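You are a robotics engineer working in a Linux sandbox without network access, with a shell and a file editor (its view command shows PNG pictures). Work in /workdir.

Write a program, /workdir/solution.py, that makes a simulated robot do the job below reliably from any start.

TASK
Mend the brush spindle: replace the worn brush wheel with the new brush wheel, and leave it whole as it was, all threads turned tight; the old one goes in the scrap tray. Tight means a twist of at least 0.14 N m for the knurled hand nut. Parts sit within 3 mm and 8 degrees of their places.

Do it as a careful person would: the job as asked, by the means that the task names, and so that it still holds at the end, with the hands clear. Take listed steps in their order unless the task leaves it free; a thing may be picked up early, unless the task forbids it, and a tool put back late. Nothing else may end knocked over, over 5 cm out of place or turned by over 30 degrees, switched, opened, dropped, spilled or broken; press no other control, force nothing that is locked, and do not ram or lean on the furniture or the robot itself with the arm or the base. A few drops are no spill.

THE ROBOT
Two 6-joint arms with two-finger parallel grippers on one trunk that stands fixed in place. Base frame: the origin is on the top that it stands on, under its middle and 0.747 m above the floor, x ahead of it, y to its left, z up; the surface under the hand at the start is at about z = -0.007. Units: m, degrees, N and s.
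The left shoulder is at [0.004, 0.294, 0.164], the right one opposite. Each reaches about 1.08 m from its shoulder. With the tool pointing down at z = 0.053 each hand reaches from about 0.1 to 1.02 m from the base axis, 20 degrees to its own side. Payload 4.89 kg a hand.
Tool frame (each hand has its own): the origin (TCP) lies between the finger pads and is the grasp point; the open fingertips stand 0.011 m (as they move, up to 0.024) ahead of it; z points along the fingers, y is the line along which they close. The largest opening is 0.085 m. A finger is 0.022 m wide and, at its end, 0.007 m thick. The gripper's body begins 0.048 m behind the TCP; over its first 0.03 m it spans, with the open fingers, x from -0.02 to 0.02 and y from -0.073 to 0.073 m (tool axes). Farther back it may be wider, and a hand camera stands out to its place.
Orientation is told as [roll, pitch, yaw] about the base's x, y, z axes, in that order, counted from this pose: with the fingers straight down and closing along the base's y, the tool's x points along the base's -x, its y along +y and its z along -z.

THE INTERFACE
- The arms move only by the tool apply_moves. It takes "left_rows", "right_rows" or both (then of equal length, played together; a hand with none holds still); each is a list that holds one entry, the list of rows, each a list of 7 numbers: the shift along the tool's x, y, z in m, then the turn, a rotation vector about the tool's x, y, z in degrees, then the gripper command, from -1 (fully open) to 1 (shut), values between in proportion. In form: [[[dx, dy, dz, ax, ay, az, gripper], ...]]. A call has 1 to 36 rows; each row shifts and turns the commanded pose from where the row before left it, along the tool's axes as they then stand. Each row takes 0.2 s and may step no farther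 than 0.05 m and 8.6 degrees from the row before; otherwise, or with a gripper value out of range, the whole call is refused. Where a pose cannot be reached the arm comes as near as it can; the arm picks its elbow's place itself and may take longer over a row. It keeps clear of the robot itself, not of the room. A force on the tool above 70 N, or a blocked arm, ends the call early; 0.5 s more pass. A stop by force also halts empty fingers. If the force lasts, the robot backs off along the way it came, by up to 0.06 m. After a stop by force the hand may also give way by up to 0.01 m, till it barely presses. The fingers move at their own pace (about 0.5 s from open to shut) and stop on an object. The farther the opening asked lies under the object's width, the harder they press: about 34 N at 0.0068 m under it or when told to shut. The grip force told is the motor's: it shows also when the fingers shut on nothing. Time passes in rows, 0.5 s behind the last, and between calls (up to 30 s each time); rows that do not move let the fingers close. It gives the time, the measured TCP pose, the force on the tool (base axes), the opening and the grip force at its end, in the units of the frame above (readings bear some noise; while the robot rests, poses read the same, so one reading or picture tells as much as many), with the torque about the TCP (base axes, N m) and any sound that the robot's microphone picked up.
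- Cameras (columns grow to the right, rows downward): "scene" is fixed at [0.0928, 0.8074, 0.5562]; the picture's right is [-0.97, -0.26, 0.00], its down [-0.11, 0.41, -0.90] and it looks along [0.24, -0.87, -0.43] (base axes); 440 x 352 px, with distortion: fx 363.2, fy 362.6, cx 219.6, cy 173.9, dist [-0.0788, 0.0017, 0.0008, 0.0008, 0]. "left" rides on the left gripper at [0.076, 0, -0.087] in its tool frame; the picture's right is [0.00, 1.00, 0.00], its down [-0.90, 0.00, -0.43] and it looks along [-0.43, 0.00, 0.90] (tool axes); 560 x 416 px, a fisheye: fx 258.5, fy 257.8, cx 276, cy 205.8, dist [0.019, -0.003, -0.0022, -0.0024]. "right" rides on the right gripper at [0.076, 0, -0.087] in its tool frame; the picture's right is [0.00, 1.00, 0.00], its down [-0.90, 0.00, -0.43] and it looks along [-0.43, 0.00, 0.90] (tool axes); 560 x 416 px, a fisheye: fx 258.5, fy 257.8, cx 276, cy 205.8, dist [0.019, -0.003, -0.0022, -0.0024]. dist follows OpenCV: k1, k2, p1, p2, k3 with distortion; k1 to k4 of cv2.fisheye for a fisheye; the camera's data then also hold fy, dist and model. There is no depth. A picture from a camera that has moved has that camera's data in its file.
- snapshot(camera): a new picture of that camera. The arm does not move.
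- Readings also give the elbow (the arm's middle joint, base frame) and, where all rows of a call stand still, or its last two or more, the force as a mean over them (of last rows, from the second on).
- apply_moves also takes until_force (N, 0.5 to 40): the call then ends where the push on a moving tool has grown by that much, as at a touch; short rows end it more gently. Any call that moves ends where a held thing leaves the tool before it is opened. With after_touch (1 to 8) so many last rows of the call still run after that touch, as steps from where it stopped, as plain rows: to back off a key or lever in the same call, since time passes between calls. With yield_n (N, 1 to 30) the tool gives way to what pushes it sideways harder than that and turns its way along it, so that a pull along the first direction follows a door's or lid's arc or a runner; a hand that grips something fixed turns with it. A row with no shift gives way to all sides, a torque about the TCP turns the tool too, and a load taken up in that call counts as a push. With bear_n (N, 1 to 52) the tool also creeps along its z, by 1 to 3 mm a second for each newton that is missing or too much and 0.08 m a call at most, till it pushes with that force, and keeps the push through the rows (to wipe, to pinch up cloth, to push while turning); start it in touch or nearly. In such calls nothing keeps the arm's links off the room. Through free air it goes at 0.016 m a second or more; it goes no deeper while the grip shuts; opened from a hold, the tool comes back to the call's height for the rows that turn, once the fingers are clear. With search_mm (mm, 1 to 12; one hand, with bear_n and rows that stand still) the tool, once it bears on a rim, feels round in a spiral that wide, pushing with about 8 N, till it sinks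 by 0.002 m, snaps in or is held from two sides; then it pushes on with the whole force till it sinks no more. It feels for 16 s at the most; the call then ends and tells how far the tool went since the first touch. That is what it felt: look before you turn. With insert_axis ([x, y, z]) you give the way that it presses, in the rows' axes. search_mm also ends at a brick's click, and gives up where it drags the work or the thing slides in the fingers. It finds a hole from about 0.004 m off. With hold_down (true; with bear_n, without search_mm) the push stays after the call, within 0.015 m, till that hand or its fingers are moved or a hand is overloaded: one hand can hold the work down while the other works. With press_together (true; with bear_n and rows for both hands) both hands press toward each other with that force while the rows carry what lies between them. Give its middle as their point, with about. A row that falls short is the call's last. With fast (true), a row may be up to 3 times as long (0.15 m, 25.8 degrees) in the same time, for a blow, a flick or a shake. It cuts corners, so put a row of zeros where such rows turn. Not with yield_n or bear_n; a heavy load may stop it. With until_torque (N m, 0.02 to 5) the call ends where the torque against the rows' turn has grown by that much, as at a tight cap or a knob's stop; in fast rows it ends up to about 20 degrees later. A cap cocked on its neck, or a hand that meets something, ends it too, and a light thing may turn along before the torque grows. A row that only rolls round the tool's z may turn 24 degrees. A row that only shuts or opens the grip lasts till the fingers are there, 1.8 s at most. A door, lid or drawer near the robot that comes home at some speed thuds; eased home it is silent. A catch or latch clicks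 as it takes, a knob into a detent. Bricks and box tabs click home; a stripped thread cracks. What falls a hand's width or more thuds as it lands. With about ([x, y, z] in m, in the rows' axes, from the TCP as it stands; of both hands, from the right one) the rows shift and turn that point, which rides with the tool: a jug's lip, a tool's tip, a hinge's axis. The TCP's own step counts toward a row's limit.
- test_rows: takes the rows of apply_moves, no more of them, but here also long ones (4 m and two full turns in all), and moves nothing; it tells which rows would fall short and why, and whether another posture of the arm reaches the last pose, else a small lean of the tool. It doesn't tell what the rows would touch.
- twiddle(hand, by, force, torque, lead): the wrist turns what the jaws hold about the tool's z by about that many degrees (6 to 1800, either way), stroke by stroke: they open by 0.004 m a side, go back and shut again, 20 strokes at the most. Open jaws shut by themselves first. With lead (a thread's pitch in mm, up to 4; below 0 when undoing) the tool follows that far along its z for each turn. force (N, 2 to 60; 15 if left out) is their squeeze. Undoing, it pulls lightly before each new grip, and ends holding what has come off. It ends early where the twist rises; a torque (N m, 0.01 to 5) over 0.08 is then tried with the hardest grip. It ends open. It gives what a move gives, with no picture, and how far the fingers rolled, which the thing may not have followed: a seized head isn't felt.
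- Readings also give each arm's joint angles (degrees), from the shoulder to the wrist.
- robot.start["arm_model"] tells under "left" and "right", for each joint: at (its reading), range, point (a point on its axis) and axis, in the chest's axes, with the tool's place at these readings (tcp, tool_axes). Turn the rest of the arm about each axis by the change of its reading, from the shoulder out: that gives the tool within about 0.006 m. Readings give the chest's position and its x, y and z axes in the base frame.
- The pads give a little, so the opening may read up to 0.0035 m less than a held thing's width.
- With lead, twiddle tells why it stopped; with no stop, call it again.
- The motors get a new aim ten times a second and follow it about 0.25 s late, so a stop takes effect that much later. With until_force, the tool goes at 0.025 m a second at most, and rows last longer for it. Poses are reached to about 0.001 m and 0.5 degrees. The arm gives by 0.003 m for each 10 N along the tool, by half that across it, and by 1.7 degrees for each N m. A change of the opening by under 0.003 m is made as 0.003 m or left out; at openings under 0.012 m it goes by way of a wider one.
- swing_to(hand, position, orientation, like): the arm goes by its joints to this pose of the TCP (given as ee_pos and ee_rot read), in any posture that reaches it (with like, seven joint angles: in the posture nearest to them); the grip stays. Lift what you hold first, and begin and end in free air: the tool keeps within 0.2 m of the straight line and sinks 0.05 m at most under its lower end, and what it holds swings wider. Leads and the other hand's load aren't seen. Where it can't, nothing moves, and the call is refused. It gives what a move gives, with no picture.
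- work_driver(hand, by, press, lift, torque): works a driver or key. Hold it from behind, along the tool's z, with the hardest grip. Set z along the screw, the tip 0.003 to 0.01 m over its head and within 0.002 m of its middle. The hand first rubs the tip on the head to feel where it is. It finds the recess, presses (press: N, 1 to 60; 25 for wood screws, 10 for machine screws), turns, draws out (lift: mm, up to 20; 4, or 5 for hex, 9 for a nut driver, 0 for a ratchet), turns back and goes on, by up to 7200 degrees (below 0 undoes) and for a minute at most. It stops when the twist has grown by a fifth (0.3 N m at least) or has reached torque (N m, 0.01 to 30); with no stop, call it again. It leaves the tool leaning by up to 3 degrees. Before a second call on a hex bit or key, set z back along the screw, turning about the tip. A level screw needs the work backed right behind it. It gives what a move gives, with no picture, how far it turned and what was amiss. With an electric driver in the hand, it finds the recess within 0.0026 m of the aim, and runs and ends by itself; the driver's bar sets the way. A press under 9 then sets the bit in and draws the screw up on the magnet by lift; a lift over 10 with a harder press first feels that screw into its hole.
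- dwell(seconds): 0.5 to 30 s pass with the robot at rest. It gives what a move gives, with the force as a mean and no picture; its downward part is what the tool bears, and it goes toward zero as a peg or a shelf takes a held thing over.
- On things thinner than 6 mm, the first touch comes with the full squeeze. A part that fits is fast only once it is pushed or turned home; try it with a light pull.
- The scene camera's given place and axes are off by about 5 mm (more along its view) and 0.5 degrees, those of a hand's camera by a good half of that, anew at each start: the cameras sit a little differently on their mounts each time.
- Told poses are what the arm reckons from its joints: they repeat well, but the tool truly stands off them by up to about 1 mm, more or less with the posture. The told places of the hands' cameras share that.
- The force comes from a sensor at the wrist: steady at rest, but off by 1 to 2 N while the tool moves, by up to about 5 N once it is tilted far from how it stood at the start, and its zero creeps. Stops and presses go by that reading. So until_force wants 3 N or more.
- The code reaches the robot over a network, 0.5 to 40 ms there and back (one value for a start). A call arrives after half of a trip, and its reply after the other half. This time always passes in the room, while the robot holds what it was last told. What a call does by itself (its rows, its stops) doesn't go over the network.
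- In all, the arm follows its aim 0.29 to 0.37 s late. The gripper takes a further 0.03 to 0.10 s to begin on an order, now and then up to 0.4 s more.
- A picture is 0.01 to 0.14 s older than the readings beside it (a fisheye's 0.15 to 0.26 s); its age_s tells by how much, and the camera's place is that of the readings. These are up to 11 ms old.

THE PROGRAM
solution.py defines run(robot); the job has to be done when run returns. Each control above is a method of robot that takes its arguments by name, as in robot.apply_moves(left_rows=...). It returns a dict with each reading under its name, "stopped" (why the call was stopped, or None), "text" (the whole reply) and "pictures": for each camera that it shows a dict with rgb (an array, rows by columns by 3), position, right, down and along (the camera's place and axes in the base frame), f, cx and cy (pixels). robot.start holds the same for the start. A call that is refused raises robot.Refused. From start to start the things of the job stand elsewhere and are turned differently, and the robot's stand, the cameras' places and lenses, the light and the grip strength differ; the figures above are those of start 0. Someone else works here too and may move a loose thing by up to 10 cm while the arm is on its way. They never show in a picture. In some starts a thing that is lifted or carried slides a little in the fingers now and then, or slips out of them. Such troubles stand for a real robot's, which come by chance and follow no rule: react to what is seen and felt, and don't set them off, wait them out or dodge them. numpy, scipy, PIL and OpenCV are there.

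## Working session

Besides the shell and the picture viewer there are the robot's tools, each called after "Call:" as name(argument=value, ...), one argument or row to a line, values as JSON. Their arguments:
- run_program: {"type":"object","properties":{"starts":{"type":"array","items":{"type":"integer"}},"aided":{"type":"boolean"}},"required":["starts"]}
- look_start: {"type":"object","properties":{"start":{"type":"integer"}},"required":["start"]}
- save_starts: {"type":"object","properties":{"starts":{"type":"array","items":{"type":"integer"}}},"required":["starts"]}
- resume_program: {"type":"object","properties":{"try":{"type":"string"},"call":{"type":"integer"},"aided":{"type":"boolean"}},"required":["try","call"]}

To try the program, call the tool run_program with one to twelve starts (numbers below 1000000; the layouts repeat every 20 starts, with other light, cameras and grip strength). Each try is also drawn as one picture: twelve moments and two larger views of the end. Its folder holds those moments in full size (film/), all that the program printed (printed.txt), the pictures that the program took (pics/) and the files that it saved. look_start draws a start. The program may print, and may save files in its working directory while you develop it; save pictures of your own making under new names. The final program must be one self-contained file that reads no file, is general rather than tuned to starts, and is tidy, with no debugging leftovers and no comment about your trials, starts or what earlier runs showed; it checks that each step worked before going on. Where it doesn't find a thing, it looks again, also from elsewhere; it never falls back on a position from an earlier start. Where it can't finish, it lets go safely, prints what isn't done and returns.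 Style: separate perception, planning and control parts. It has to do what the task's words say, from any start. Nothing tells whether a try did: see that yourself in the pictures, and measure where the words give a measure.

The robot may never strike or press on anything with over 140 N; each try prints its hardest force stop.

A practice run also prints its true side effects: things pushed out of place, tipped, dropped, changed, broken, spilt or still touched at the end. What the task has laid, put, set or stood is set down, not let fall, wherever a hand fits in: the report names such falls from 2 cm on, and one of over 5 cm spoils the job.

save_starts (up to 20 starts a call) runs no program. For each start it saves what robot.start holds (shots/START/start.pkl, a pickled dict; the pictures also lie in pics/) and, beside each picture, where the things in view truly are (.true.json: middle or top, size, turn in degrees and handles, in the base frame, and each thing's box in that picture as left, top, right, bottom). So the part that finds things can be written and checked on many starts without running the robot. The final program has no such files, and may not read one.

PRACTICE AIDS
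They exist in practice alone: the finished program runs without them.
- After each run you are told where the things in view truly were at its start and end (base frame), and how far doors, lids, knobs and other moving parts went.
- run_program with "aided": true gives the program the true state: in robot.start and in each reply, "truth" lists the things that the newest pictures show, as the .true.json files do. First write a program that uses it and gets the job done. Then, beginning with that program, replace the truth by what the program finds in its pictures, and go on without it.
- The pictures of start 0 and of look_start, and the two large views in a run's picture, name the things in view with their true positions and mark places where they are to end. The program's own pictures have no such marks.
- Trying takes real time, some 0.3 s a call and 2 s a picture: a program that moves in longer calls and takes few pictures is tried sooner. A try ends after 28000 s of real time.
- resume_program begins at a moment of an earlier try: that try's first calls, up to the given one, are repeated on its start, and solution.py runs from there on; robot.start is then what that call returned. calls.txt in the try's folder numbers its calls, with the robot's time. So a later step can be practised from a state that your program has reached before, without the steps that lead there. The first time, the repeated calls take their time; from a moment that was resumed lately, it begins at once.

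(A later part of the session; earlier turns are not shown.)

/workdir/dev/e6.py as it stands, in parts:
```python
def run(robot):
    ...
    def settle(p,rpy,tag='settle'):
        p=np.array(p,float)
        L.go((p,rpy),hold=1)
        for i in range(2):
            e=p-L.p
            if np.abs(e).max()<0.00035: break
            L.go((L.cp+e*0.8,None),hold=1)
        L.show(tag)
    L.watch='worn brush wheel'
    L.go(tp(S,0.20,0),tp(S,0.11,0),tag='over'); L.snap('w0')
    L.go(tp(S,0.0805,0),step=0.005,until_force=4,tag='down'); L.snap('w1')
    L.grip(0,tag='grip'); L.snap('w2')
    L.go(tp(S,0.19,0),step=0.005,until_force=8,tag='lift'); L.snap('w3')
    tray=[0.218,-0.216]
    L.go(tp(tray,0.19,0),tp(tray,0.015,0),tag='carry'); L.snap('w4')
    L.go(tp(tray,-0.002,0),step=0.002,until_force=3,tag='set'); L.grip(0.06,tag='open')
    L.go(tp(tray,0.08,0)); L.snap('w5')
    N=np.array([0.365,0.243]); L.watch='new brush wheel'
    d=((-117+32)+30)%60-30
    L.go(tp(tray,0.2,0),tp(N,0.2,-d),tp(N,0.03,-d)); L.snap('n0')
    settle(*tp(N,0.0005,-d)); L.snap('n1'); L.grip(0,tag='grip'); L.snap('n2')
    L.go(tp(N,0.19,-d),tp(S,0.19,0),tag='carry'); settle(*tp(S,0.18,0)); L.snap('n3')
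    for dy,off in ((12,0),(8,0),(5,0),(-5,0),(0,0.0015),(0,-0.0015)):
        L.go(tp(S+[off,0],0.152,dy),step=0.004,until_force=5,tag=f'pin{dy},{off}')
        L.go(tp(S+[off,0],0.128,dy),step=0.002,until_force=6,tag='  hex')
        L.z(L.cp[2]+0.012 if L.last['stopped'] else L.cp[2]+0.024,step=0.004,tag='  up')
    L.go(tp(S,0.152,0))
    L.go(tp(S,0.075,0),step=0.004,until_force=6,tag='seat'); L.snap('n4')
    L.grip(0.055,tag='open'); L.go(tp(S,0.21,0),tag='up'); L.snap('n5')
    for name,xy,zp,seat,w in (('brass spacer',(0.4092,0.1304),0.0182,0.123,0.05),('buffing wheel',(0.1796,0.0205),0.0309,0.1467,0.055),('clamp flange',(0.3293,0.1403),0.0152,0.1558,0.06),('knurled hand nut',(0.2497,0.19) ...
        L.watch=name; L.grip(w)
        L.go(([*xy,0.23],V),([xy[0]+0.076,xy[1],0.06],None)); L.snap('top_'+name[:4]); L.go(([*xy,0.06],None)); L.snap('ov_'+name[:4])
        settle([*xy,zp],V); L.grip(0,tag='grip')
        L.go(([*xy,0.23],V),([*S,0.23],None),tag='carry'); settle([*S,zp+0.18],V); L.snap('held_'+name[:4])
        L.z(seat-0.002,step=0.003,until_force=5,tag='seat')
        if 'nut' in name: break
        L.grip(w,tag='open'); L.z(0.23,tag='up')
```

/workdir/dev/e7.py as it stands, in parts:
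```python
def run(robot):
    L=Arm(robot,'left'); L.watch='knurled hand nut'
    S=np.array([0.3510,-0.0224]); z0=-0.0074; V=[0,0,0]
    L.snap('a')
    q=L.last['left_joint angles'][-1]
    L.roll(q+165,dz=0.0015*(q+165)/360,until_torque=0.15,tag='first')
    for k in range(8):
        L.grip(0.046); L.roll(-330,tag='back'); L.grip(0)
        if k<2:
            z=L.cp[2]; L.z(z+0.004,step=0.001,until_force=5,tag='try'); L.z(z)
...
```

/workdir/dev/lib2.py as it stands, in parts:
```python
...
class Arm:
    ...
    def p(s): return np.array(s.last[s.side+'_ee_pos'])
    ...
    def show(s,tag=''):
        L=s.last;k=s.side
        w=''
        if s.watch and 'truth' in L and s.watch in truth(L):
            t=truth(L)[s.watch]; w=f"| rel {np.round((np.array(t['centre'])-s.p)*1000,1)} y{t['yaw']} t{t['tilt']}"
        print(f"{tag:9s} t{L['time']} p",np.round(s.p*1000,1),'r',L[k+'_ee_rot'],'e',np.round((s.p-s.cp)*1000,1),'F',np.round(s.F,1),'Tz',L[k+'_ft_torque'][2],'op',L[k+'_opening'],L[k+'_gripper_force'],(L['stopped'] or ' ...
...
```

View /workdir/v/b.png

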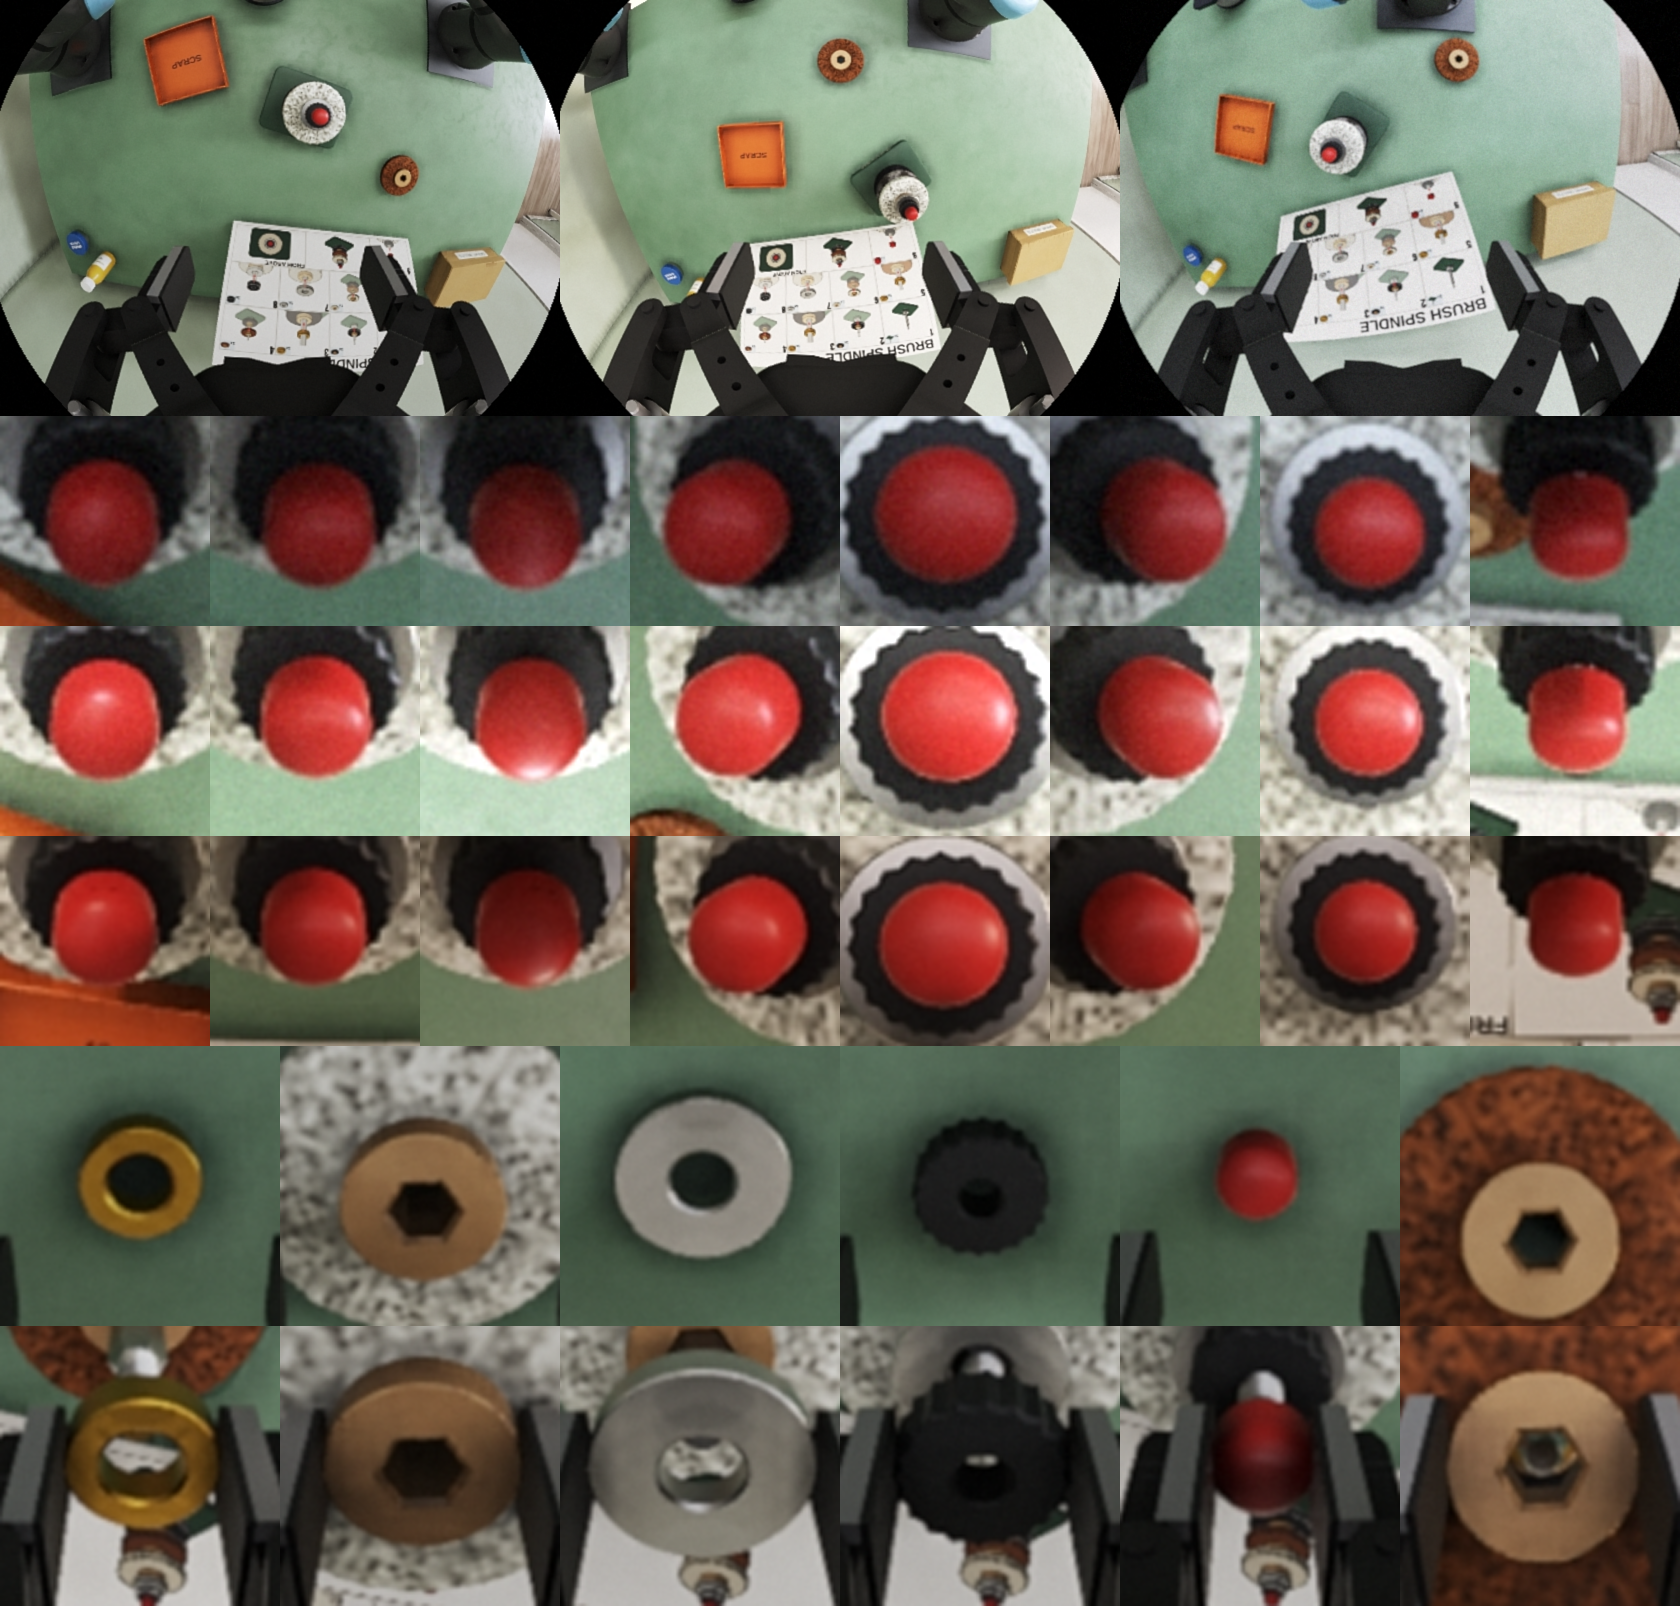

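```bash
cd /workdir; mkdir -p src; cat > src/a_head.py <<'EOF'
"""Replace the worn brush wheel on the brush spindle.

The left hand takes off the end cap, the hand nut, the flange, the buffing wheel and the
spacer and parks them on the table, lays the worn wheel in the scrap tray, and builds the
stack up again with the new wheel. The right arm only moves out of the way.

Lengths are in metres, angles in degrees, places in the base frame unless told otherwise.
The place of a part is the middle of its underside, called its foot.
"""
from dataclasses import dataclass, replace
from itertools import combinations

import cv2
import numpy as np
from scipy import ndimage
from scipy.optimize import least_squares
from scipy.spatial.transform import Rotation

# =======================================================================================
# The parts and the hand
# =======================================================================================


@dataclass(frozen=True)
class Part:
    name: str
    radius: float          # outermost radius
    height: float
    seat: float            # height of its foot above the table when it is on the spindle
    width: float           # opening of the jaws that hold it
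    tips: float            # height of the fingertips above its foot when it is held
    rims: tuple = ()       # (radius, height) of the circles that show on its upper face
    profile: tuple = ()    # (radius, height) of the circles that make its silhouette
    keyed: bool = False    # a wheel: hexagonal bore, held by its hub


CAP = Part("end cap", 0.0103, 0.016, 0.1677, 0.0197, 0.0012,
           profile=((0.0098, 0.0003), (0.0100, 0.0100), (0.0088, 0.0130), (0.0060, 0.0151),
                    (0.0020, 0.0160)))
NUT = Part("hand nut", 0.0175, 0.014, 0.1505, 0.0342, 0.0022,
           profile=((0.0168, 0.0005), (0.0168, 0.0135)))
FLANGE = Part("clamp flange", 0.0227, 0.009, 0.1408, 0.0448, 0.0010,
              rims=((0.0224, 0.009), (0.0090, 0.009)))
SPACER = Part("spacer", 0.0155, 0.011, 0.1049, 0.0303, 0.0026,
              rims=((0.0152, 0.011), (0.0088, 0.011)))
BUFFING = Part("buffing wheel", 0.0455, 0.025, 0.1158, 0.0385, 0.0162,
               rims=((0.0194, 0.025),), keyed=True)
WORN = replace(BUFFING, name="worn brush wheel", seat=0.0799)
NEW = replace(WORN, name="new brush wheel")

PIN_TOP = 0.1757           # heights above the table
THREAD_TOP = 0.1597        # foot of the nut where its thread starts
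PITCH = 0.0015
HEX_RADIUS = 0.0083        # middle of a hub to the flats of its bore, at the upper face
STAND_RADIUS = 0.097
STAND_PLATE = 0.016
TRAY_SIDE = 0.14
TRAY_FLOOR = 0.004
TRAY_RIM = 0.022

FULL_OPENING = 0.085
UP = np.array([0.0, 0.0, 1.0])
FINGERS_DOWN = np.diag([-1.0, 1.0, -1.0])


class Trouble(Exception):
    """A step did not work."""


def turn(vector):
    return Rotation.from_rotvec(np.asarray(vector, float), degrees=True).as_matrix()


def turn_between(first, second):
    """Rotation vector, in the first's axes, that leads from one orientation to another."""
    return Rotation.from_matrix(first.T @ second).as_rotvec(degrees=True)


def attitude(yaw=0.0, lean=0.0, roll=0.0):
    """Tool axes as columns. A positive lean brings the camera over the fingertips."""
    return Rotation.from_euler("xyz", [roll, lean, yaw], degrees=True).as_matrix() @ FINGERS_DOWN


def wrap(angle, period=360.0):
    return (angle + period / 2) % period - period / 2


def unit(vectors):
    return vectors / np.maximum(np.linalg.norm(vectors, axis=-1, keepdims=True), 1e-12)


def at_height(place, z):
    return np.array([place[0], place[1], z], float)


def apart(first, second):
    """Level distance between two places."""
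    return float(np.hypot(first[0] - second[0], first[1] - second[1]))


def fingertip_reach(opening):
    """How far the fingertips stand ahead of the TCP."""
    return float(np.interp(opening, [0.0, 0.02, 0.03, 0.04, 0.05, 0.06, 0.085],
                           [0.0237, 0.0240, 0.0233, 0.0224, 0.0207, 0.0186, 0.0106]))


EOF
cat > src/b_see.py <<'EOF'
# =======================================================================================
# Perception
# =======================================================================================


class View:
    """A picture of the hand's fisheye camera, with a correction for the camera's mount."""

    def __init__(self, picture, mount=np.zeros(6)):
        self.picture = picture
        self.rgb = cv2.GaussianBlur(np.asarray(picture["rgb"], np.float32), (0, 0), 0.7)
        self.focal = np.array([picture["f"], picture.get("fy", picture["f"])])
        self.middle = np.array([picture["cx"], picture["cy"]])
        self.dist = np.asarray(picture["dist"], float)
        self.remount(mount)

    def remount(self, mount):
        """The mount's error is a shift and a rotation vector in the camera's axes."""
        told = np.column_stack([self.picture[key] for key in ("right", "down", "along")])
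        self.position = np.asarray(self.picture["position"]) + told @ mount[:3]
        self.axes = told @ turn(mount[3:])

    def _bend(self, angle):
        return angle * (1 + sum(k * angle ** (2 * i + 2) for i, k in enumerate(self.dist)))

    def project(self, points):
        local = (np.asarray(points) - self.position) @ self.axes
        off_axis = np.maximum(np.linalg.norm(local[..., :2], axis=-1, keepdims=True), 1e-9)
        angle = np.minimum(np.arctan2(off_axis, local[..., 2:]), 1.4)
        return self.middle + self.focal * local[..., :2] / off_axis * self._bend(angle)

    def ray(self, pixel):
        offset = (np.asarray(pixel) - self.middle) / self.focal
        angles = np.linspace(0, 1.4, 281)
        angle = np.interp(np.linalg.norm(offset), self._bend(angles), angles)
        return self.axes @ np.append(unit(offset) * np.sin(angle), np.cos(angle))

    def sample(self, pixels):
        flat = np.asarray(pixels, np.float32).reshape(-1, pixels.shape[-2], 2)
        colours = cv2.remap(self.rgb, flat, None, cv2.INTER_LINEAR,
                            borderMode=cv2.BORDER_REPLICATE)
        return colours.reshape(pixels.shape[:-1] + (3,))

    def shows(self, pixels):
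        """Which pixels lie inside the lens's circle and clear of the open fingers."""
        across, down = np.moveaxis((pixels - self.middle) / self.focal, -1, 0)
        between_fingers = (np.abs(across) < 0.26) & (down < 0.48)
        return ((np.hypot(across, down) < 1.03) & (pixels[..., 1] > 1)
                & ((down < 0.09) | between_fingers))

    def colours_at(self, points):
        pixels = self.project(points)
        return self.sample(pixels), self.shows(pixels)


def circle(radius, height, count):
    """Points and tangents of a circle round a part's axis."""
    angle = np.linspace(0, 2 * np.pi, count, endpoint=False)
    cos, sin = np.cos(angle), np.sin(angle)
    return (np.column_stack([radius * cos, radius * sin, np.full(count, height)]),
            np.column_stack([-sin, cos, np.zeros(count)]))


def edge_normals(view, points, tangents):
    pixels = view.project(points)
    along = unit(view.project(points + 1e-4 * tangents) - pixels)
    return pixels, np.stack([-along[..., 1], along[..., 0]], axis=-1)


def visible_edges(view, part, foot, axes, count=72):
    """Points and tangents, in the part's own axes, of the edges that the view should show."""
    edges = [circle(*rim, count if i == 0 else count // 2) for i, rim in enumerate(part.rims)]
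    if part.profile:
        rings = np.array([circle(*ring, count)[0] for ring in part.profile])
        tangents = circle(1.0, 0.0, count)[1]
        pixels, normals = edge_normals(view, foot + rings @ axes.T, tangents @ axes.T)
        outermost = np.argmax(np.sum(pixels * normals[0], axis=-1), axis=0)
        edges.append((rings[outermost, np.arange(count)], tangents))
    return np.vstack([e[0] for e in edges]), np.vstack([e[1] for e in edges])


def edge_strength(view, pixels, normals):
    """Change of colour across the pixels, scaled so that dark parts count like bright ones."""
    outer, inner = view.sample(pixels + 0.8 * normals), view.sample(pixels - 0.8 * normals)
    level = np.sqrt(np.mean(outer + inner, axis=-1) / 2 + 15)
    return np.linalg.norm(outer - inner, axis=-1), level


def best_shift(view, pixels, normals, reach):
    """The shift in pixels that lays an outline best on the picture's edges."""
    steps = np.arange(-reach, reach + 0.5)
    shifts = np.stack(np.meshgrid(steps, steps), axis=-1).reshape(-1, 2)
    change, level = edge_strength(view, pixels + shifts[:, None], normals)
    return shifts[np.argmax(np.tanh(change / level / 3.0).mean(axis=1))]


def nearest_edges(view, pixels, normals, reach):
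    """Distance along each normal to the strongest edge nearby, and a weight for it."""
    steps = np.arange(-reach - 0.25, reach + 0.3, 0.25)
    change, level = edge_strength(view, pixels + steps[:, None, None] * normals, normals)
    inner = change[1:-1]
    peaks = np.where((inner >= change[:-2]) & (inner >= change[2:]), inner, 0.0)
    best = np.argmax(peaks * np.exp(-0.5 * (steps[1:-1, None] / reach) ** 2), axis=0)
    columns = np.arange(len(pixels))
    contrast = peaks[best, columns] / level[best + 1, columns]
    return steps[best + 1], np.clip(contrast - 0.4, 0.0, 1.0)


@dataclass
class Sighting:
    foot: np.ndarray
    axes: np.ndarray
    support: float         # share of the outline that lies on edges of the picture


def fit_part(view, part, foot, shifts, reach, axes=np.eye(3), hinge=None, keep=None):
    """Fit a part's outline to the picture, searching `reach` metres round `foot`.

    It may move along the directions `shifts` and tip about the direction `hinge`.
    `keep` picks, from the outline's offsets from the foot, those that nothing hides.
    """
    shifts = np.asarray(shifts, float)
    top = np.array([0.0, 0.0, part.height])

    def pose(state):
        tipped = axes if hinge is None else turn(hinge * state[-1]) @ axes
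        return foot + state[:len(shifts)] @ shifts / 1000 + (axes - tipped) @ top, tipped

    def outline(state):
        place, tipped = pose(state)
        points, tangents = visible_edges(view, part, place, tipped)
        if keep is not None:
            kept = keep(points @ tipped.T)
            points, tangents = points[kept], tangents[kept]
        return (points, *edge_normals(view, place + points @ tipped.T, tangents @ tipped.T))

    def misfit(state, points, targets, normals, weights):
        place, tipped = pose(state)
        gaps = np.sum((view.project(place + points @ tipped.T) - targets) * normals, axis=1)
        return np.append(gaps * weights, 0.02 * state)

    state = np.zeros(len(shifts) + (hinge is not None))
    points, pixels, normals = outline(state)
    pixel_reach = min(60, round(reach * view.focal[0] / np.linalg.norm(foot - view.position)))
    pixels = pixels + best_shift(view, pixels, normals, pixel_reach)
    state = least_squares(misfit, state, args=(points, pixels, normals, 1.0)).x
    for window in (3.0, 2.0, 1.5):
        gaps, weights = nearest_edges(view, pixels, normals, window)
        state = least_squares(misfit, state, loss="cauchy", f_scale=0.6,
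                              args=(points, pixels + gaps[:, None] * normals, normals, weights)).x
        points, pixels, normals = outline(state)
    gaps, weights = nearest_edges(view, pixels, normals, 2.5)
    return Sighting(*pose(state), float(np.mean(weights * (np.abs(gaps) <= 1.0))))


def hexagon_angle(view, part, sighting):
    """Direction of a corner of a hub's bore, 0 to 60 degrees, and how clearly it stands out."""
    corners = np.arange(0.0, 60.0)
    facing = np.radians(corners[:, None] + 30 + 60 * np.arange(6))[..., None]
    outward = np.stack([np.cos(facing), np.sin(facing), 0 * facing], axis=-1)
    along = np.stack([-np.sin(facing), np.cos(facing), 0 * facing], axis=-1)
    spread = np.linspace(-0.5, 0.5, 9)[:, None]

    def brightness(radius):
        points = radius * (outward + spread * along) + part.height * UP
        colours = view.colours_at(sighting.foot + points @ sighting.axes.T)[0]
        return colours[..., 0].mean(axis=(1, 2))

    radii = HEX_RADIUS + np.linspace(-0.0012, 0.0008, 9)
    score = np.max([brightness(r + 0.0004) - brightness(r - 0.0004) for r in radii], axis=0)
    wave = np.mean(score * np.exp(1j * np.radians(6 * corners)))
    return np.degrees(np.angle(wave)) / 6 % 60, abs(wave) / max(score.mean(), 3.0)


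def calibrate(views, foot, height=None):
    """Find the camera's mount and the end cap's foot from views of it from several sides.

    Gives the mount, the foot and the typical miss of the sight lines. A known height is kept.
    """
    spread = np.array([0.005] * 3 + [0.6] * 3)
    mount = np.zeros(6)
    for reach in (0.014, 0.003):
        sights = []
        for view in views:
            view.remount(mount)
            across = np.linalg.svd((foot - view.position)[None])[2][1:]
            seen = fit_part(view, CAP, foot, across, reach)
            if seen.support > 0.55 and is_red(view, seen.foot + 0.008 * UP):
                sights.append((view, view.project(seen.foot + 0.008 * UP)))
        if len(sights) < 5:
            raise Trouble("the end cap was not seen from enough sides")

        def misses(state):
            rows = []
            for view, pixel in sights:
                view.remount(state[:6] * spread)
                middle = foot + state[6:] / 1000 + 0.008 * UP
                rows.append(np.cross(view.ray(pixel), middle - view.position) / 0.0003)
            off_height = 0.0 if height is None else (foot[2] + state[8] / 1000 - height) / 0.0003
            return np.concatenate(rows + [0.3 * state[:6], [off_height]])

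        state = least_squares(misses, np.zeros(9), loss="soft_l1").x
        miss = 0.0003 * np.sqrt(np.mean(misses(state)[:3 * len(sights)] ** 2) * 3)
        mount, foot = state[:6] * spread, foot + state[6:] / 1000
    return mount, foot, miss


def is_red(view, place):
    ring = place + circle(0.005, 0.0, 12)[0]
    red, green, _ = np.median(view.colours_at(ring)[0], axis=0)
    return red > 1.5 * green


EOF
cat > dev/t1.py <<'EOF'
import pickle,sys,time
exec(open('src/a_head.py').read()+open('src/b_see.py').read())
np.set_printoptions(precision=2,suppress=True,linewidth=170)
def tr(d,n): return [t for t in d['truth'] if t['name']==n][0]
for s in [0, 1, 3, 5, 10, 11, 16, 17, 18, 19]:
    P=[pickle.load(open(f'runs/009_start{s}/cal{i}.pkl','rb')) for i in range(9)]
    c=np.array(tr(P[0],'end cap')['centre'])-[0,0,0.008]
    V=[View(p) for p in P]; t=time.time()
    m,f,miss=calibrate(V,c+[0.003,-0.003,0.003]); t=time.time()-t
    S=[fit_part(v,CAP,f,np.eye(3),0.002) for v in V]
    print(s,m[:3]*1000,m[3:],(f-c)*1000,round(miss*1000,2),round(t,1),'sup',min(round(x.support,2) for x in S),'depth',np.array([(x.foot-f)@unit(f-v.position)*1000 for x,v in zip(S,V)]).round(1))
    m2,f2,miss=calibrate([V[i] for i in (0,1,2,3,5,7)],c,f[2]); print('      ',(m2[:3]-m[:3])*1000,m2[3:]-m[3:],(f2-f)*1000)
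    if s==0: M=m; print(f)
a='runs/007_start0/'
for f,part,n in ((a+'ov_bras',SPACER,'brass spacer'),(a+'ov_buff',BUFFING,'buffing wheel'),(a+'ov_clam',FLANGE,'clamp flange'),(a+'ov_knur',NUT,'knurled hand nut'),('runs/008_start0/ov_cap',CAP,'end cap'),(a+'n0',NEW,'new brush wheel'),(a+'n3',NEW,'new brush wheel'),(a+'w3',WORN,'worn brush wheel'),(a+'w5',WORN,'worn brush wheel')):
  for g in dict.fromkeys([f,f.replace('ov_','top_'),f.replace('ov_','held_')]):
    d=pickle.load(open(g+'.pkl','rb')); t=tr(d,n); v=View(d,M); c=np.array(t['centre'])-[0,0,part.height/2]
    if c[2]<-0.005: c[2]=-0.0074
    x=fit_part(v,part,c,np.eye(3)[:2],0.01); y=fit_part(v,part,c,np.eye(3),0.01,hinge=np.array([0,1.,0]))
    print(g[-10:],(x.foot-c)*1000,round(x.support,2),'|',(y.foot-c)*1000,round(y.support,2),np.degrees(y.axes[0,2]).round(1),(np.round(hexagon_angle(v,part,x),2),(t['yaw']+30)%60) if part.keyed else '')
EOF
python3 dev/t1.py
```

```text
0 [-0.6   3.04  1.02] [-0.26  0.26  0.17] [-0.33 -0.56 -0.49] 0.1 0.4 sup 0.83 depth [-6.  -0.8 -1.2 -1.3 -0.8 -1.8 -0.9 -2.9 -0.9]
       [-0.02 -0.   -0.05] [-0.01  0.02 -0.03] [-0.01 -0.04 -0.03]
[ 0.35 -0.02  0.16]
1 [-3.32  0.13 -5.99] [-0.39  0.24 -0.12] [-0.24 -0.16 -0.13] 0.15 0.4 sup 0.88 depth [-4.1 -0.5 -0.7 -0.5 -1.1 -1.1 -0.7 -2.  -0.5]
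       [ 0.03 -0.04  0.11] [-0.01 -0.02  0.1 ] [ 0.    0.08 -0.01]
3 [ 1.43 -0.14 -3.3 ] [-0.26 -0.35  0.19] [-0.66  0.06 -0.54] 0.14 0.4 sup 0.88 depth [-3.5 -0.6 -0.1 -0.3 -1.  -1.6 -0.8 -2.4 -0.2]
       [ 0.05  0.36 -0.04] [ 0.11 -0.01 -0.04] [-0.05 -0.03 -0.05]
5 [ 2.16 -2.1  -1.14] [-0.18 -0.14  0.09] [-0.91  0.38 -0.37] 0.21 0.3 sup 0.9 depth [-5.5 -0.8  0.1 -3.6  0.1 -2.2 -0.  -4.6 -0.3]
       [ 0.06 -0.46 -0.62] [-0.15 -0.02  0.15] [ 0.05 -0.01 -0.06]
10 [-0.35  1.79 -3.81] [0.27 0.27 0.13] [-0.41 -0.28 -0.74] 0.12 0.4 sup 0.89 depth [-5.1 -0.5 -0.3 -1.1 -1.3 -1.8 -1.5 -1.8 -0.8]
       [-0.06  0.06 -0.03] [0.01 0.02 0.01] [ 0.    0.03 -0.  ]
11 [-0.37 -1.42  4.8 ] [-0.1   0.39  0.25] [-0.14  0.5  -0.3 ] 0.17 0.3 sup 0.9 depth [-4.9 -1.2 -1.4 -0.5 -1.  -2.4 -0.9 -2.7  0.4]Traceback (most recent call last):
  File "/workdir/dev/t1.py", line 12, in <module>
    m2,f2,miss=calibrate([V[i] for i in (0,1,2,3,5,7)],c,f[2]); print('      ',(m2[:3]-m[:3])*1000,m2[3:]-m[3:],(f2-f)*1000)
               ~~~~~~~~~^^^^^^^^^^^^^^^^^^^^^^^^^^^^^^^^^^^^^^
  File "<string>", line 297, in calibrate
Trouble: the end cap was not seen from enough sides
```

```bash
cd /workdir; python3 - <<'EOF'
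import re
s=open('src/a_head.py').read()
s=s.replace("((0.0098, 0.0003), (0.0100, 0.0100), (0.0088","((0.0099, 0.0003), (0.0102, 0.0100), (0.0088")
s=s.replace("from scipy.spatial.transform","from scipy.spatial import cKDTree\nfrom scipy.spatial.transform")
open('src/a_head.py','w').write(s)
s=open('src/b_see.py').read()
s=s[:s.index("def calibrate(")]
s+='''def ramp(value, low, high):
    return np.clip((value - low) / (high - low), 0.0, 1.0)


def tint(view, colours, name):
    """How well colours, 0 to 1, match a named surface."""
    red, green, blue = np.moveaxis(np.log(colours + 6.0), -1, 0)
    warm, yellow = red - green, green - blue
    greenness = (yellow - warm) / 2
    light = colours.mean(axis=-1) / view.mat_level
    mat = ramp(greenness / view.mat_green, 0.3, 0.55) * ramp(warm, 0.02, -0.04)
    grey = (1 - mat) * ramp(warm, 0.35, 0.22) * ramp(yellow, 0.45, 0.3)
    return {
        "mat": mat * ramp(light, 0.3, 0.4),
        "red": ramp(warm, 0.3, 0.55) * ramp(yellow, 0.45, 0.25),
        "rust": ramp(warm, 0.25, 0.45) * ramp(yellow, 0.1, 0.3),
        "wood": ramp(warm + yellow, 0.15, 0.3) * ramp(warm, 0.7, 0.5) * ramp(warm, -0.03, 0.03),
        "brass": ramp(yellow, 0.3, 0.55) * ramp(warm, 0.65, 0.5) * ramp(warm, -0.08, 0.0),
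        "pale": grey * ramp(light, 0.45, 0.7),
        "dark": (1 - mat * ramp(light, 0.2, 0.35)) * ramp(warm, 0.35, 0.22) * ramp(light, 0.9, 0.65),
        "grey": grey,
    }[name]


# Rings by which a part is known from above: inner and outer radius, height above its foot,
# surface, and whether that surface is wanted (1) or counts against it (below 0).
LOOKS = {
    CAP: ((0.0, 0.009, 0.010, "red", 1), (0.014, 0.020, 0.010, "red", -1)),
    NUT: ((0.007, 0.016, 0.012, "dark", 1), (0.022, 0.028, 0.008, "dark", -0.9)),
    FLANGE: ((0.011, 0.021, 0.009, "pale", 1), (0.026, 0.032, 0.007, "pale", -1)),
    SPACER: ((0.009, 0.015, 0.011, "brass", 1), (0.020, 0.026, 0.008, "brass", -1)),
    BUFFING: ((0.024, 0.043, 0.015, "pale", 1), (0.011, 0.018, 0.025, "wood", 1),
              (0.051, 0.058, 0.010, "pale", -0.7)),
    WORN: ((0.024, 0.043, 0.015, "grey", 1), (0.011, 0.018, 0.025, "wood", 1),
           (0.024, 0.043, 0.015, "pale", -0.8)),
    NEW: ((0.024, 0.043, 0.015, "rust", 1), (0.011, 0.018, 0.025, "wood", 1),
          (0.051, 0.058, 0.010, "rust", -0.5)),
}
WORK_LOW, WORK_HIGH = np.array([-0.05, -0.5]), np.array([0.85, 0.75])


class Grid:
    """Square cells on a level plane."""

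    def __init__(self, low, high, step):
        self.step = step
        axes = [np.arange(a, b, step) for a, b in zip(low, high)]
        self.xy = np.stack(np.meshgrid(*axes, indexing="ij"), axis=-1)

    @classmethod
    def around(cls, place, reach, step):
        return cls(place[:2] - reach, place[:2] + reach, step)

    def distance(self, place):
        return np.linalg.norm(self.xy - place[:2], axis=-1)

    def tint(self, view, z, name):
        """The match of each cell with a surface, and which cells the view shows."""
        colours, shown = view.colours_at(np.dstack([self.xy, np.full(self.xy.shape[:2], z)]))
        return (tint(view, colours, name) * shown).astype(np.float32), shown

    def mean_under(self, values, reach, shape):
        """Mean of the values under a shape, given by a test of x and y, laid on each cell."""
        cells = int(reach / self.step) + 1
        kernel = shape(*np.mgrid[-cells:cells + 1, -cells:cells + 1] * self.step)
        return cv2.filter2D(values, -1, kernel / kernel.sum(), borderType=cv2.BORDER_CONSTANT)

    def peaks(self, score, least, count):
        tops = (score == ndimage.maximum_filter(score, int(0.03 / self.step))) & (score > least)
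        found = []
        for index in np.argsort(-score[tops]):
            place = self.xy[tops][index]
            if len(found) < count and all(apart(place, other) > 0.015 for _, other in found):
                near = (self.distance(place) < 0.012) & (score > 0.9 * score[tops][index])
                found.append((float(score[tops][index]), self.xy[near].mean(axis=0)))
        return found


def spot_part(view, part, z, grid, count=1):
    """Likely places of a part with its foot at height z, as (score, foot), best first."""
    score = 1.0
    for inner, outer, height, name, wanted in LOOKS[part]:
        share = grid.mean_under(grid.tint(view, z + height, name)[0], outer,
                                lambda x, y: (np.hypot(x, y) >= inner) & (np.hypot(x, y) <= outer))
        score = score * (share if wanted > 0 else 1 + wanted * share)
    return [(value, at_height(place, z)) for value, place in grid.peaks(score, 0.2, count)]


def locate_part(view, part, foot, reach, shifts=np.eye(3)[:2]):
    """A part that stands upright within reach of `foot`, known by colour and outline, or None."""
    grid = Grid.around(foot, reach + part.radius + 0.015, 0.001)
    for _, place in spot_part(view, part, foot[2], grid, 3):
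        if apart(place, foot) < reach:
            seen = fit_part(view, part, place, shifts, 0.004)
            if seen.support > 0.55:
                return seen
    return None


def find_spindle(views):
    """Foot of the end cap: the red knob on a pale wheel on which the sight lines agree."""
    rough = CAP.seat
    grid = Grid(WORK_LOW, WORK_HIGH, 0.002)
    lines = [(view, unit(foot + 0.01 * UP - view.position))
             for view in views for _, foot in spot_part(view, CAP, rough, grid, 4)]
    wheel = circle(0.036, BUFFING.seat + 0.015 - CAP.seat - 0.01, 24)[0]
    best, found = 0.9, None
    for pair in combinations(lines, 2):
        if np.linalg.norm(np.cross(pair[0][1], pair[1][1])) < 0.1:
            continue
        across = [np.eye(3) - np.outer(ray, ray) for _, ray in pair]
        point = np.linalg.solve(sum(across), sum(a @ v.position for a, (v, _) in zip(across, pair)))
        if abs(point[2] - 0.01 - rough) > 0.04:
            continue
        score = sum(tint(view, view.colours_at(point + wheel)[0], "pale").mean()
                    for view, ray in lines
                    if np.linalg.norm(np.cross(ray, point - view.position)) < 0.006)
        if score > best:
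            best, found = score, point - 0.01 * UP
    return found


def find_tray(views, table):
    """Middle of the scrap tray's floor and the direction of a side, or None."""
    grid = Grid(WORK_LOW, WORK_HIGH, 0.003)
    orange = np.max([grid.tint(view, table + 0.015, "rust")[0] for view in views], axis=0)
    half = TRAY_SIDE / 2
    best, found = 0.4, None
    for yaw in range(0, 90, 5):
        cos, sin = np.cos(np.radians(yaw)), np.sin(np.radians(yaw))

        def frame(middle, width):
            return grid.mean_under(orange, 0.125, lambda x, y: np.abs(np.maximum(
                np.abs(x * cos + y * sin), np.abs(y * cos - x * sin)) - middle) < width / 2)

        for score, place in grid.peaks(frame(half - 0.009, 0.018) - frame(half + 0.008, 0.014),
                                       best, 1):
            best, found = score, (at_height(place, table + TRAY_FLOOR), yaw)
    return found


def bare_table(views, table):
    """A grid, and the cells of it in which some view shows the table's mat."""
    grid = Grid(WORK_LOW, WORK_HIGH, 0.005)
    bare = np.max([grid.tint(view, table, "mat")[0] for view in views], axis=0) > 0.5
    labels, _ = ndimage.label(ndimage.binary_opening(ndimage.median_filter(bare, 3)))
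    sizes = np.bincount(labels.ravel(), minlength=2)
    return grid, labels == 1 + np.argmax(sizes[1:])


def calibrate(views, foot):
    """The error of the camera's mount and the end cap's foot, from views all round it."""
    spread = np.array([0.005] * 3 + [0.6] * 3)
    mount = np.zeros(6)
    middle = 0.008 * UP
    for reach in (0.03, 0.006):
        sights = []
        for view in views:
            view.remount(mount)
            across = np.linalg.svd((foot - view.position)[None])[2][1:]
            seen = locate_part(view, CAP, foot, reach, across)
            if seen:
                sights.append((view, view.project(seen.foot + middle)))
        if len(sights) < 5:
            raise Trouble("the end cap was not seen from enough sides")

        def misses(state):
            rows = [0.3 * state[:6]]
            for view, pixel in sights:
                view.remount(state[:6] * spread)
                aim = foot + middle + state[6:] / 1000 - view.position
                rows.append(np.cross(view.ray(pixel), aim) / 0.0003)
            return np.concatenate(rows)

        result = least_squares(misses, np.zeros(9), loss="soft_l1")
        mount, foot = result.x[:6] * spread, foot + result.x[6:] / 1000
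    if np.median(np.linalg.norm(result.fun[6:].reshape(-1, 3), axis=1)) > 2.0:
        raise Trouble("the views of the end cap do not agree")
    return mount, foot


'''
s=s.replace('''        self.remount(mount)

    def remount''','''        self.remount(mount)
        self.mat_level, self.mat_green = self._mat_colour()

    def _mat_colour(self):
        """Brightness and greenness of the table's mat, the yardstick for other colours."""
        colours = self.rgb[:int(self.middle[1]):4, ::4].reshape(-1, 3)
        red, green, blue = np.log(colours + 6.0).T
        mat = (green > red + 0.05) & (green > blue) & (colours[:, 1] > 40)
        if mat.sum() < 100:
            return 120.0, 0.2
        return np.median(colours[mat].mean(axis=1)), np.median((green - (red + blue) / 2)[mat])

    def remount''')
open('src/b_see.py','w').write(s)
s=open('dev/t1.py').read()
a=s.index("    V=[View(p)"); b=s.index("    if s==0")
s=s[:a]+'''    SP=[pickle.load(open(f'runs/009_start{s}/sv{i}.pkl','rb')) for i in range(3)]; SV=[View(p) for p in SP]; t=time.time()
    g=find_spindle(SV); t1=time.time()-t
    V=[View(p) for p in P]; t=time.time()
    m,f=calibrate([V[i] for i in (0,1,2,3,4,6,7)],g); t2=time.time()-t
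    for v in SV: v.remount(m)
    t=time.time(); z=f[2]-CAP.seat; tray=find_tray(SV,z); t3=time.time()-t
    T={t['name']:t for p in SP for t in p['truth']}
    nw=[spot_part(v,NEW,z,Grid(WORK_LOW,WORK_HIGH,0.003),2) for v in SV]
    print(s,(g-c)*1000,(f-c)*1000,'tray',(tray[0]-T['scrap tray inside']['top'])[:2]*1000,wrap(tray[1]-T['scrap tray inside']['yaw'],90),[[(round(a,2),round(apart(b,T['new brush wheel']['centre'])*1000)) for a,b in x] for x in nw],np.round([t1,t2,t3],1))
    maps.append(bare_table(SV,z)[1])
'''+s[b:]
s=s.replace("for s in [0","maps=[]\nfor s in [0").replace("a='runs/007","cv2.imwrite('v/b.png',np.vstack([np.hstack(maps[:5]),np.hstack(maps[5:])]).astype(np.uint8)*255)\na='runs/007")
open('dev/t1.py','w').write(s)
EOF
python3 dev/t1.py
```

```text
Traceback (most recent call last):
  File "/workdir/dev/t1.py", line 12, in <module>
    m,f=calibrate([V[i] for i in (0,1,2,3,4,6,7)],g); t2=time.time()-t
        ~~~~~~~~~^^^^^^^^^^^^^^^^^^^^^^^^^^^^^^^^^^^
  File "<string>", line 456, in calibrate
Trouble: the end cap was not seen from enough sides
```

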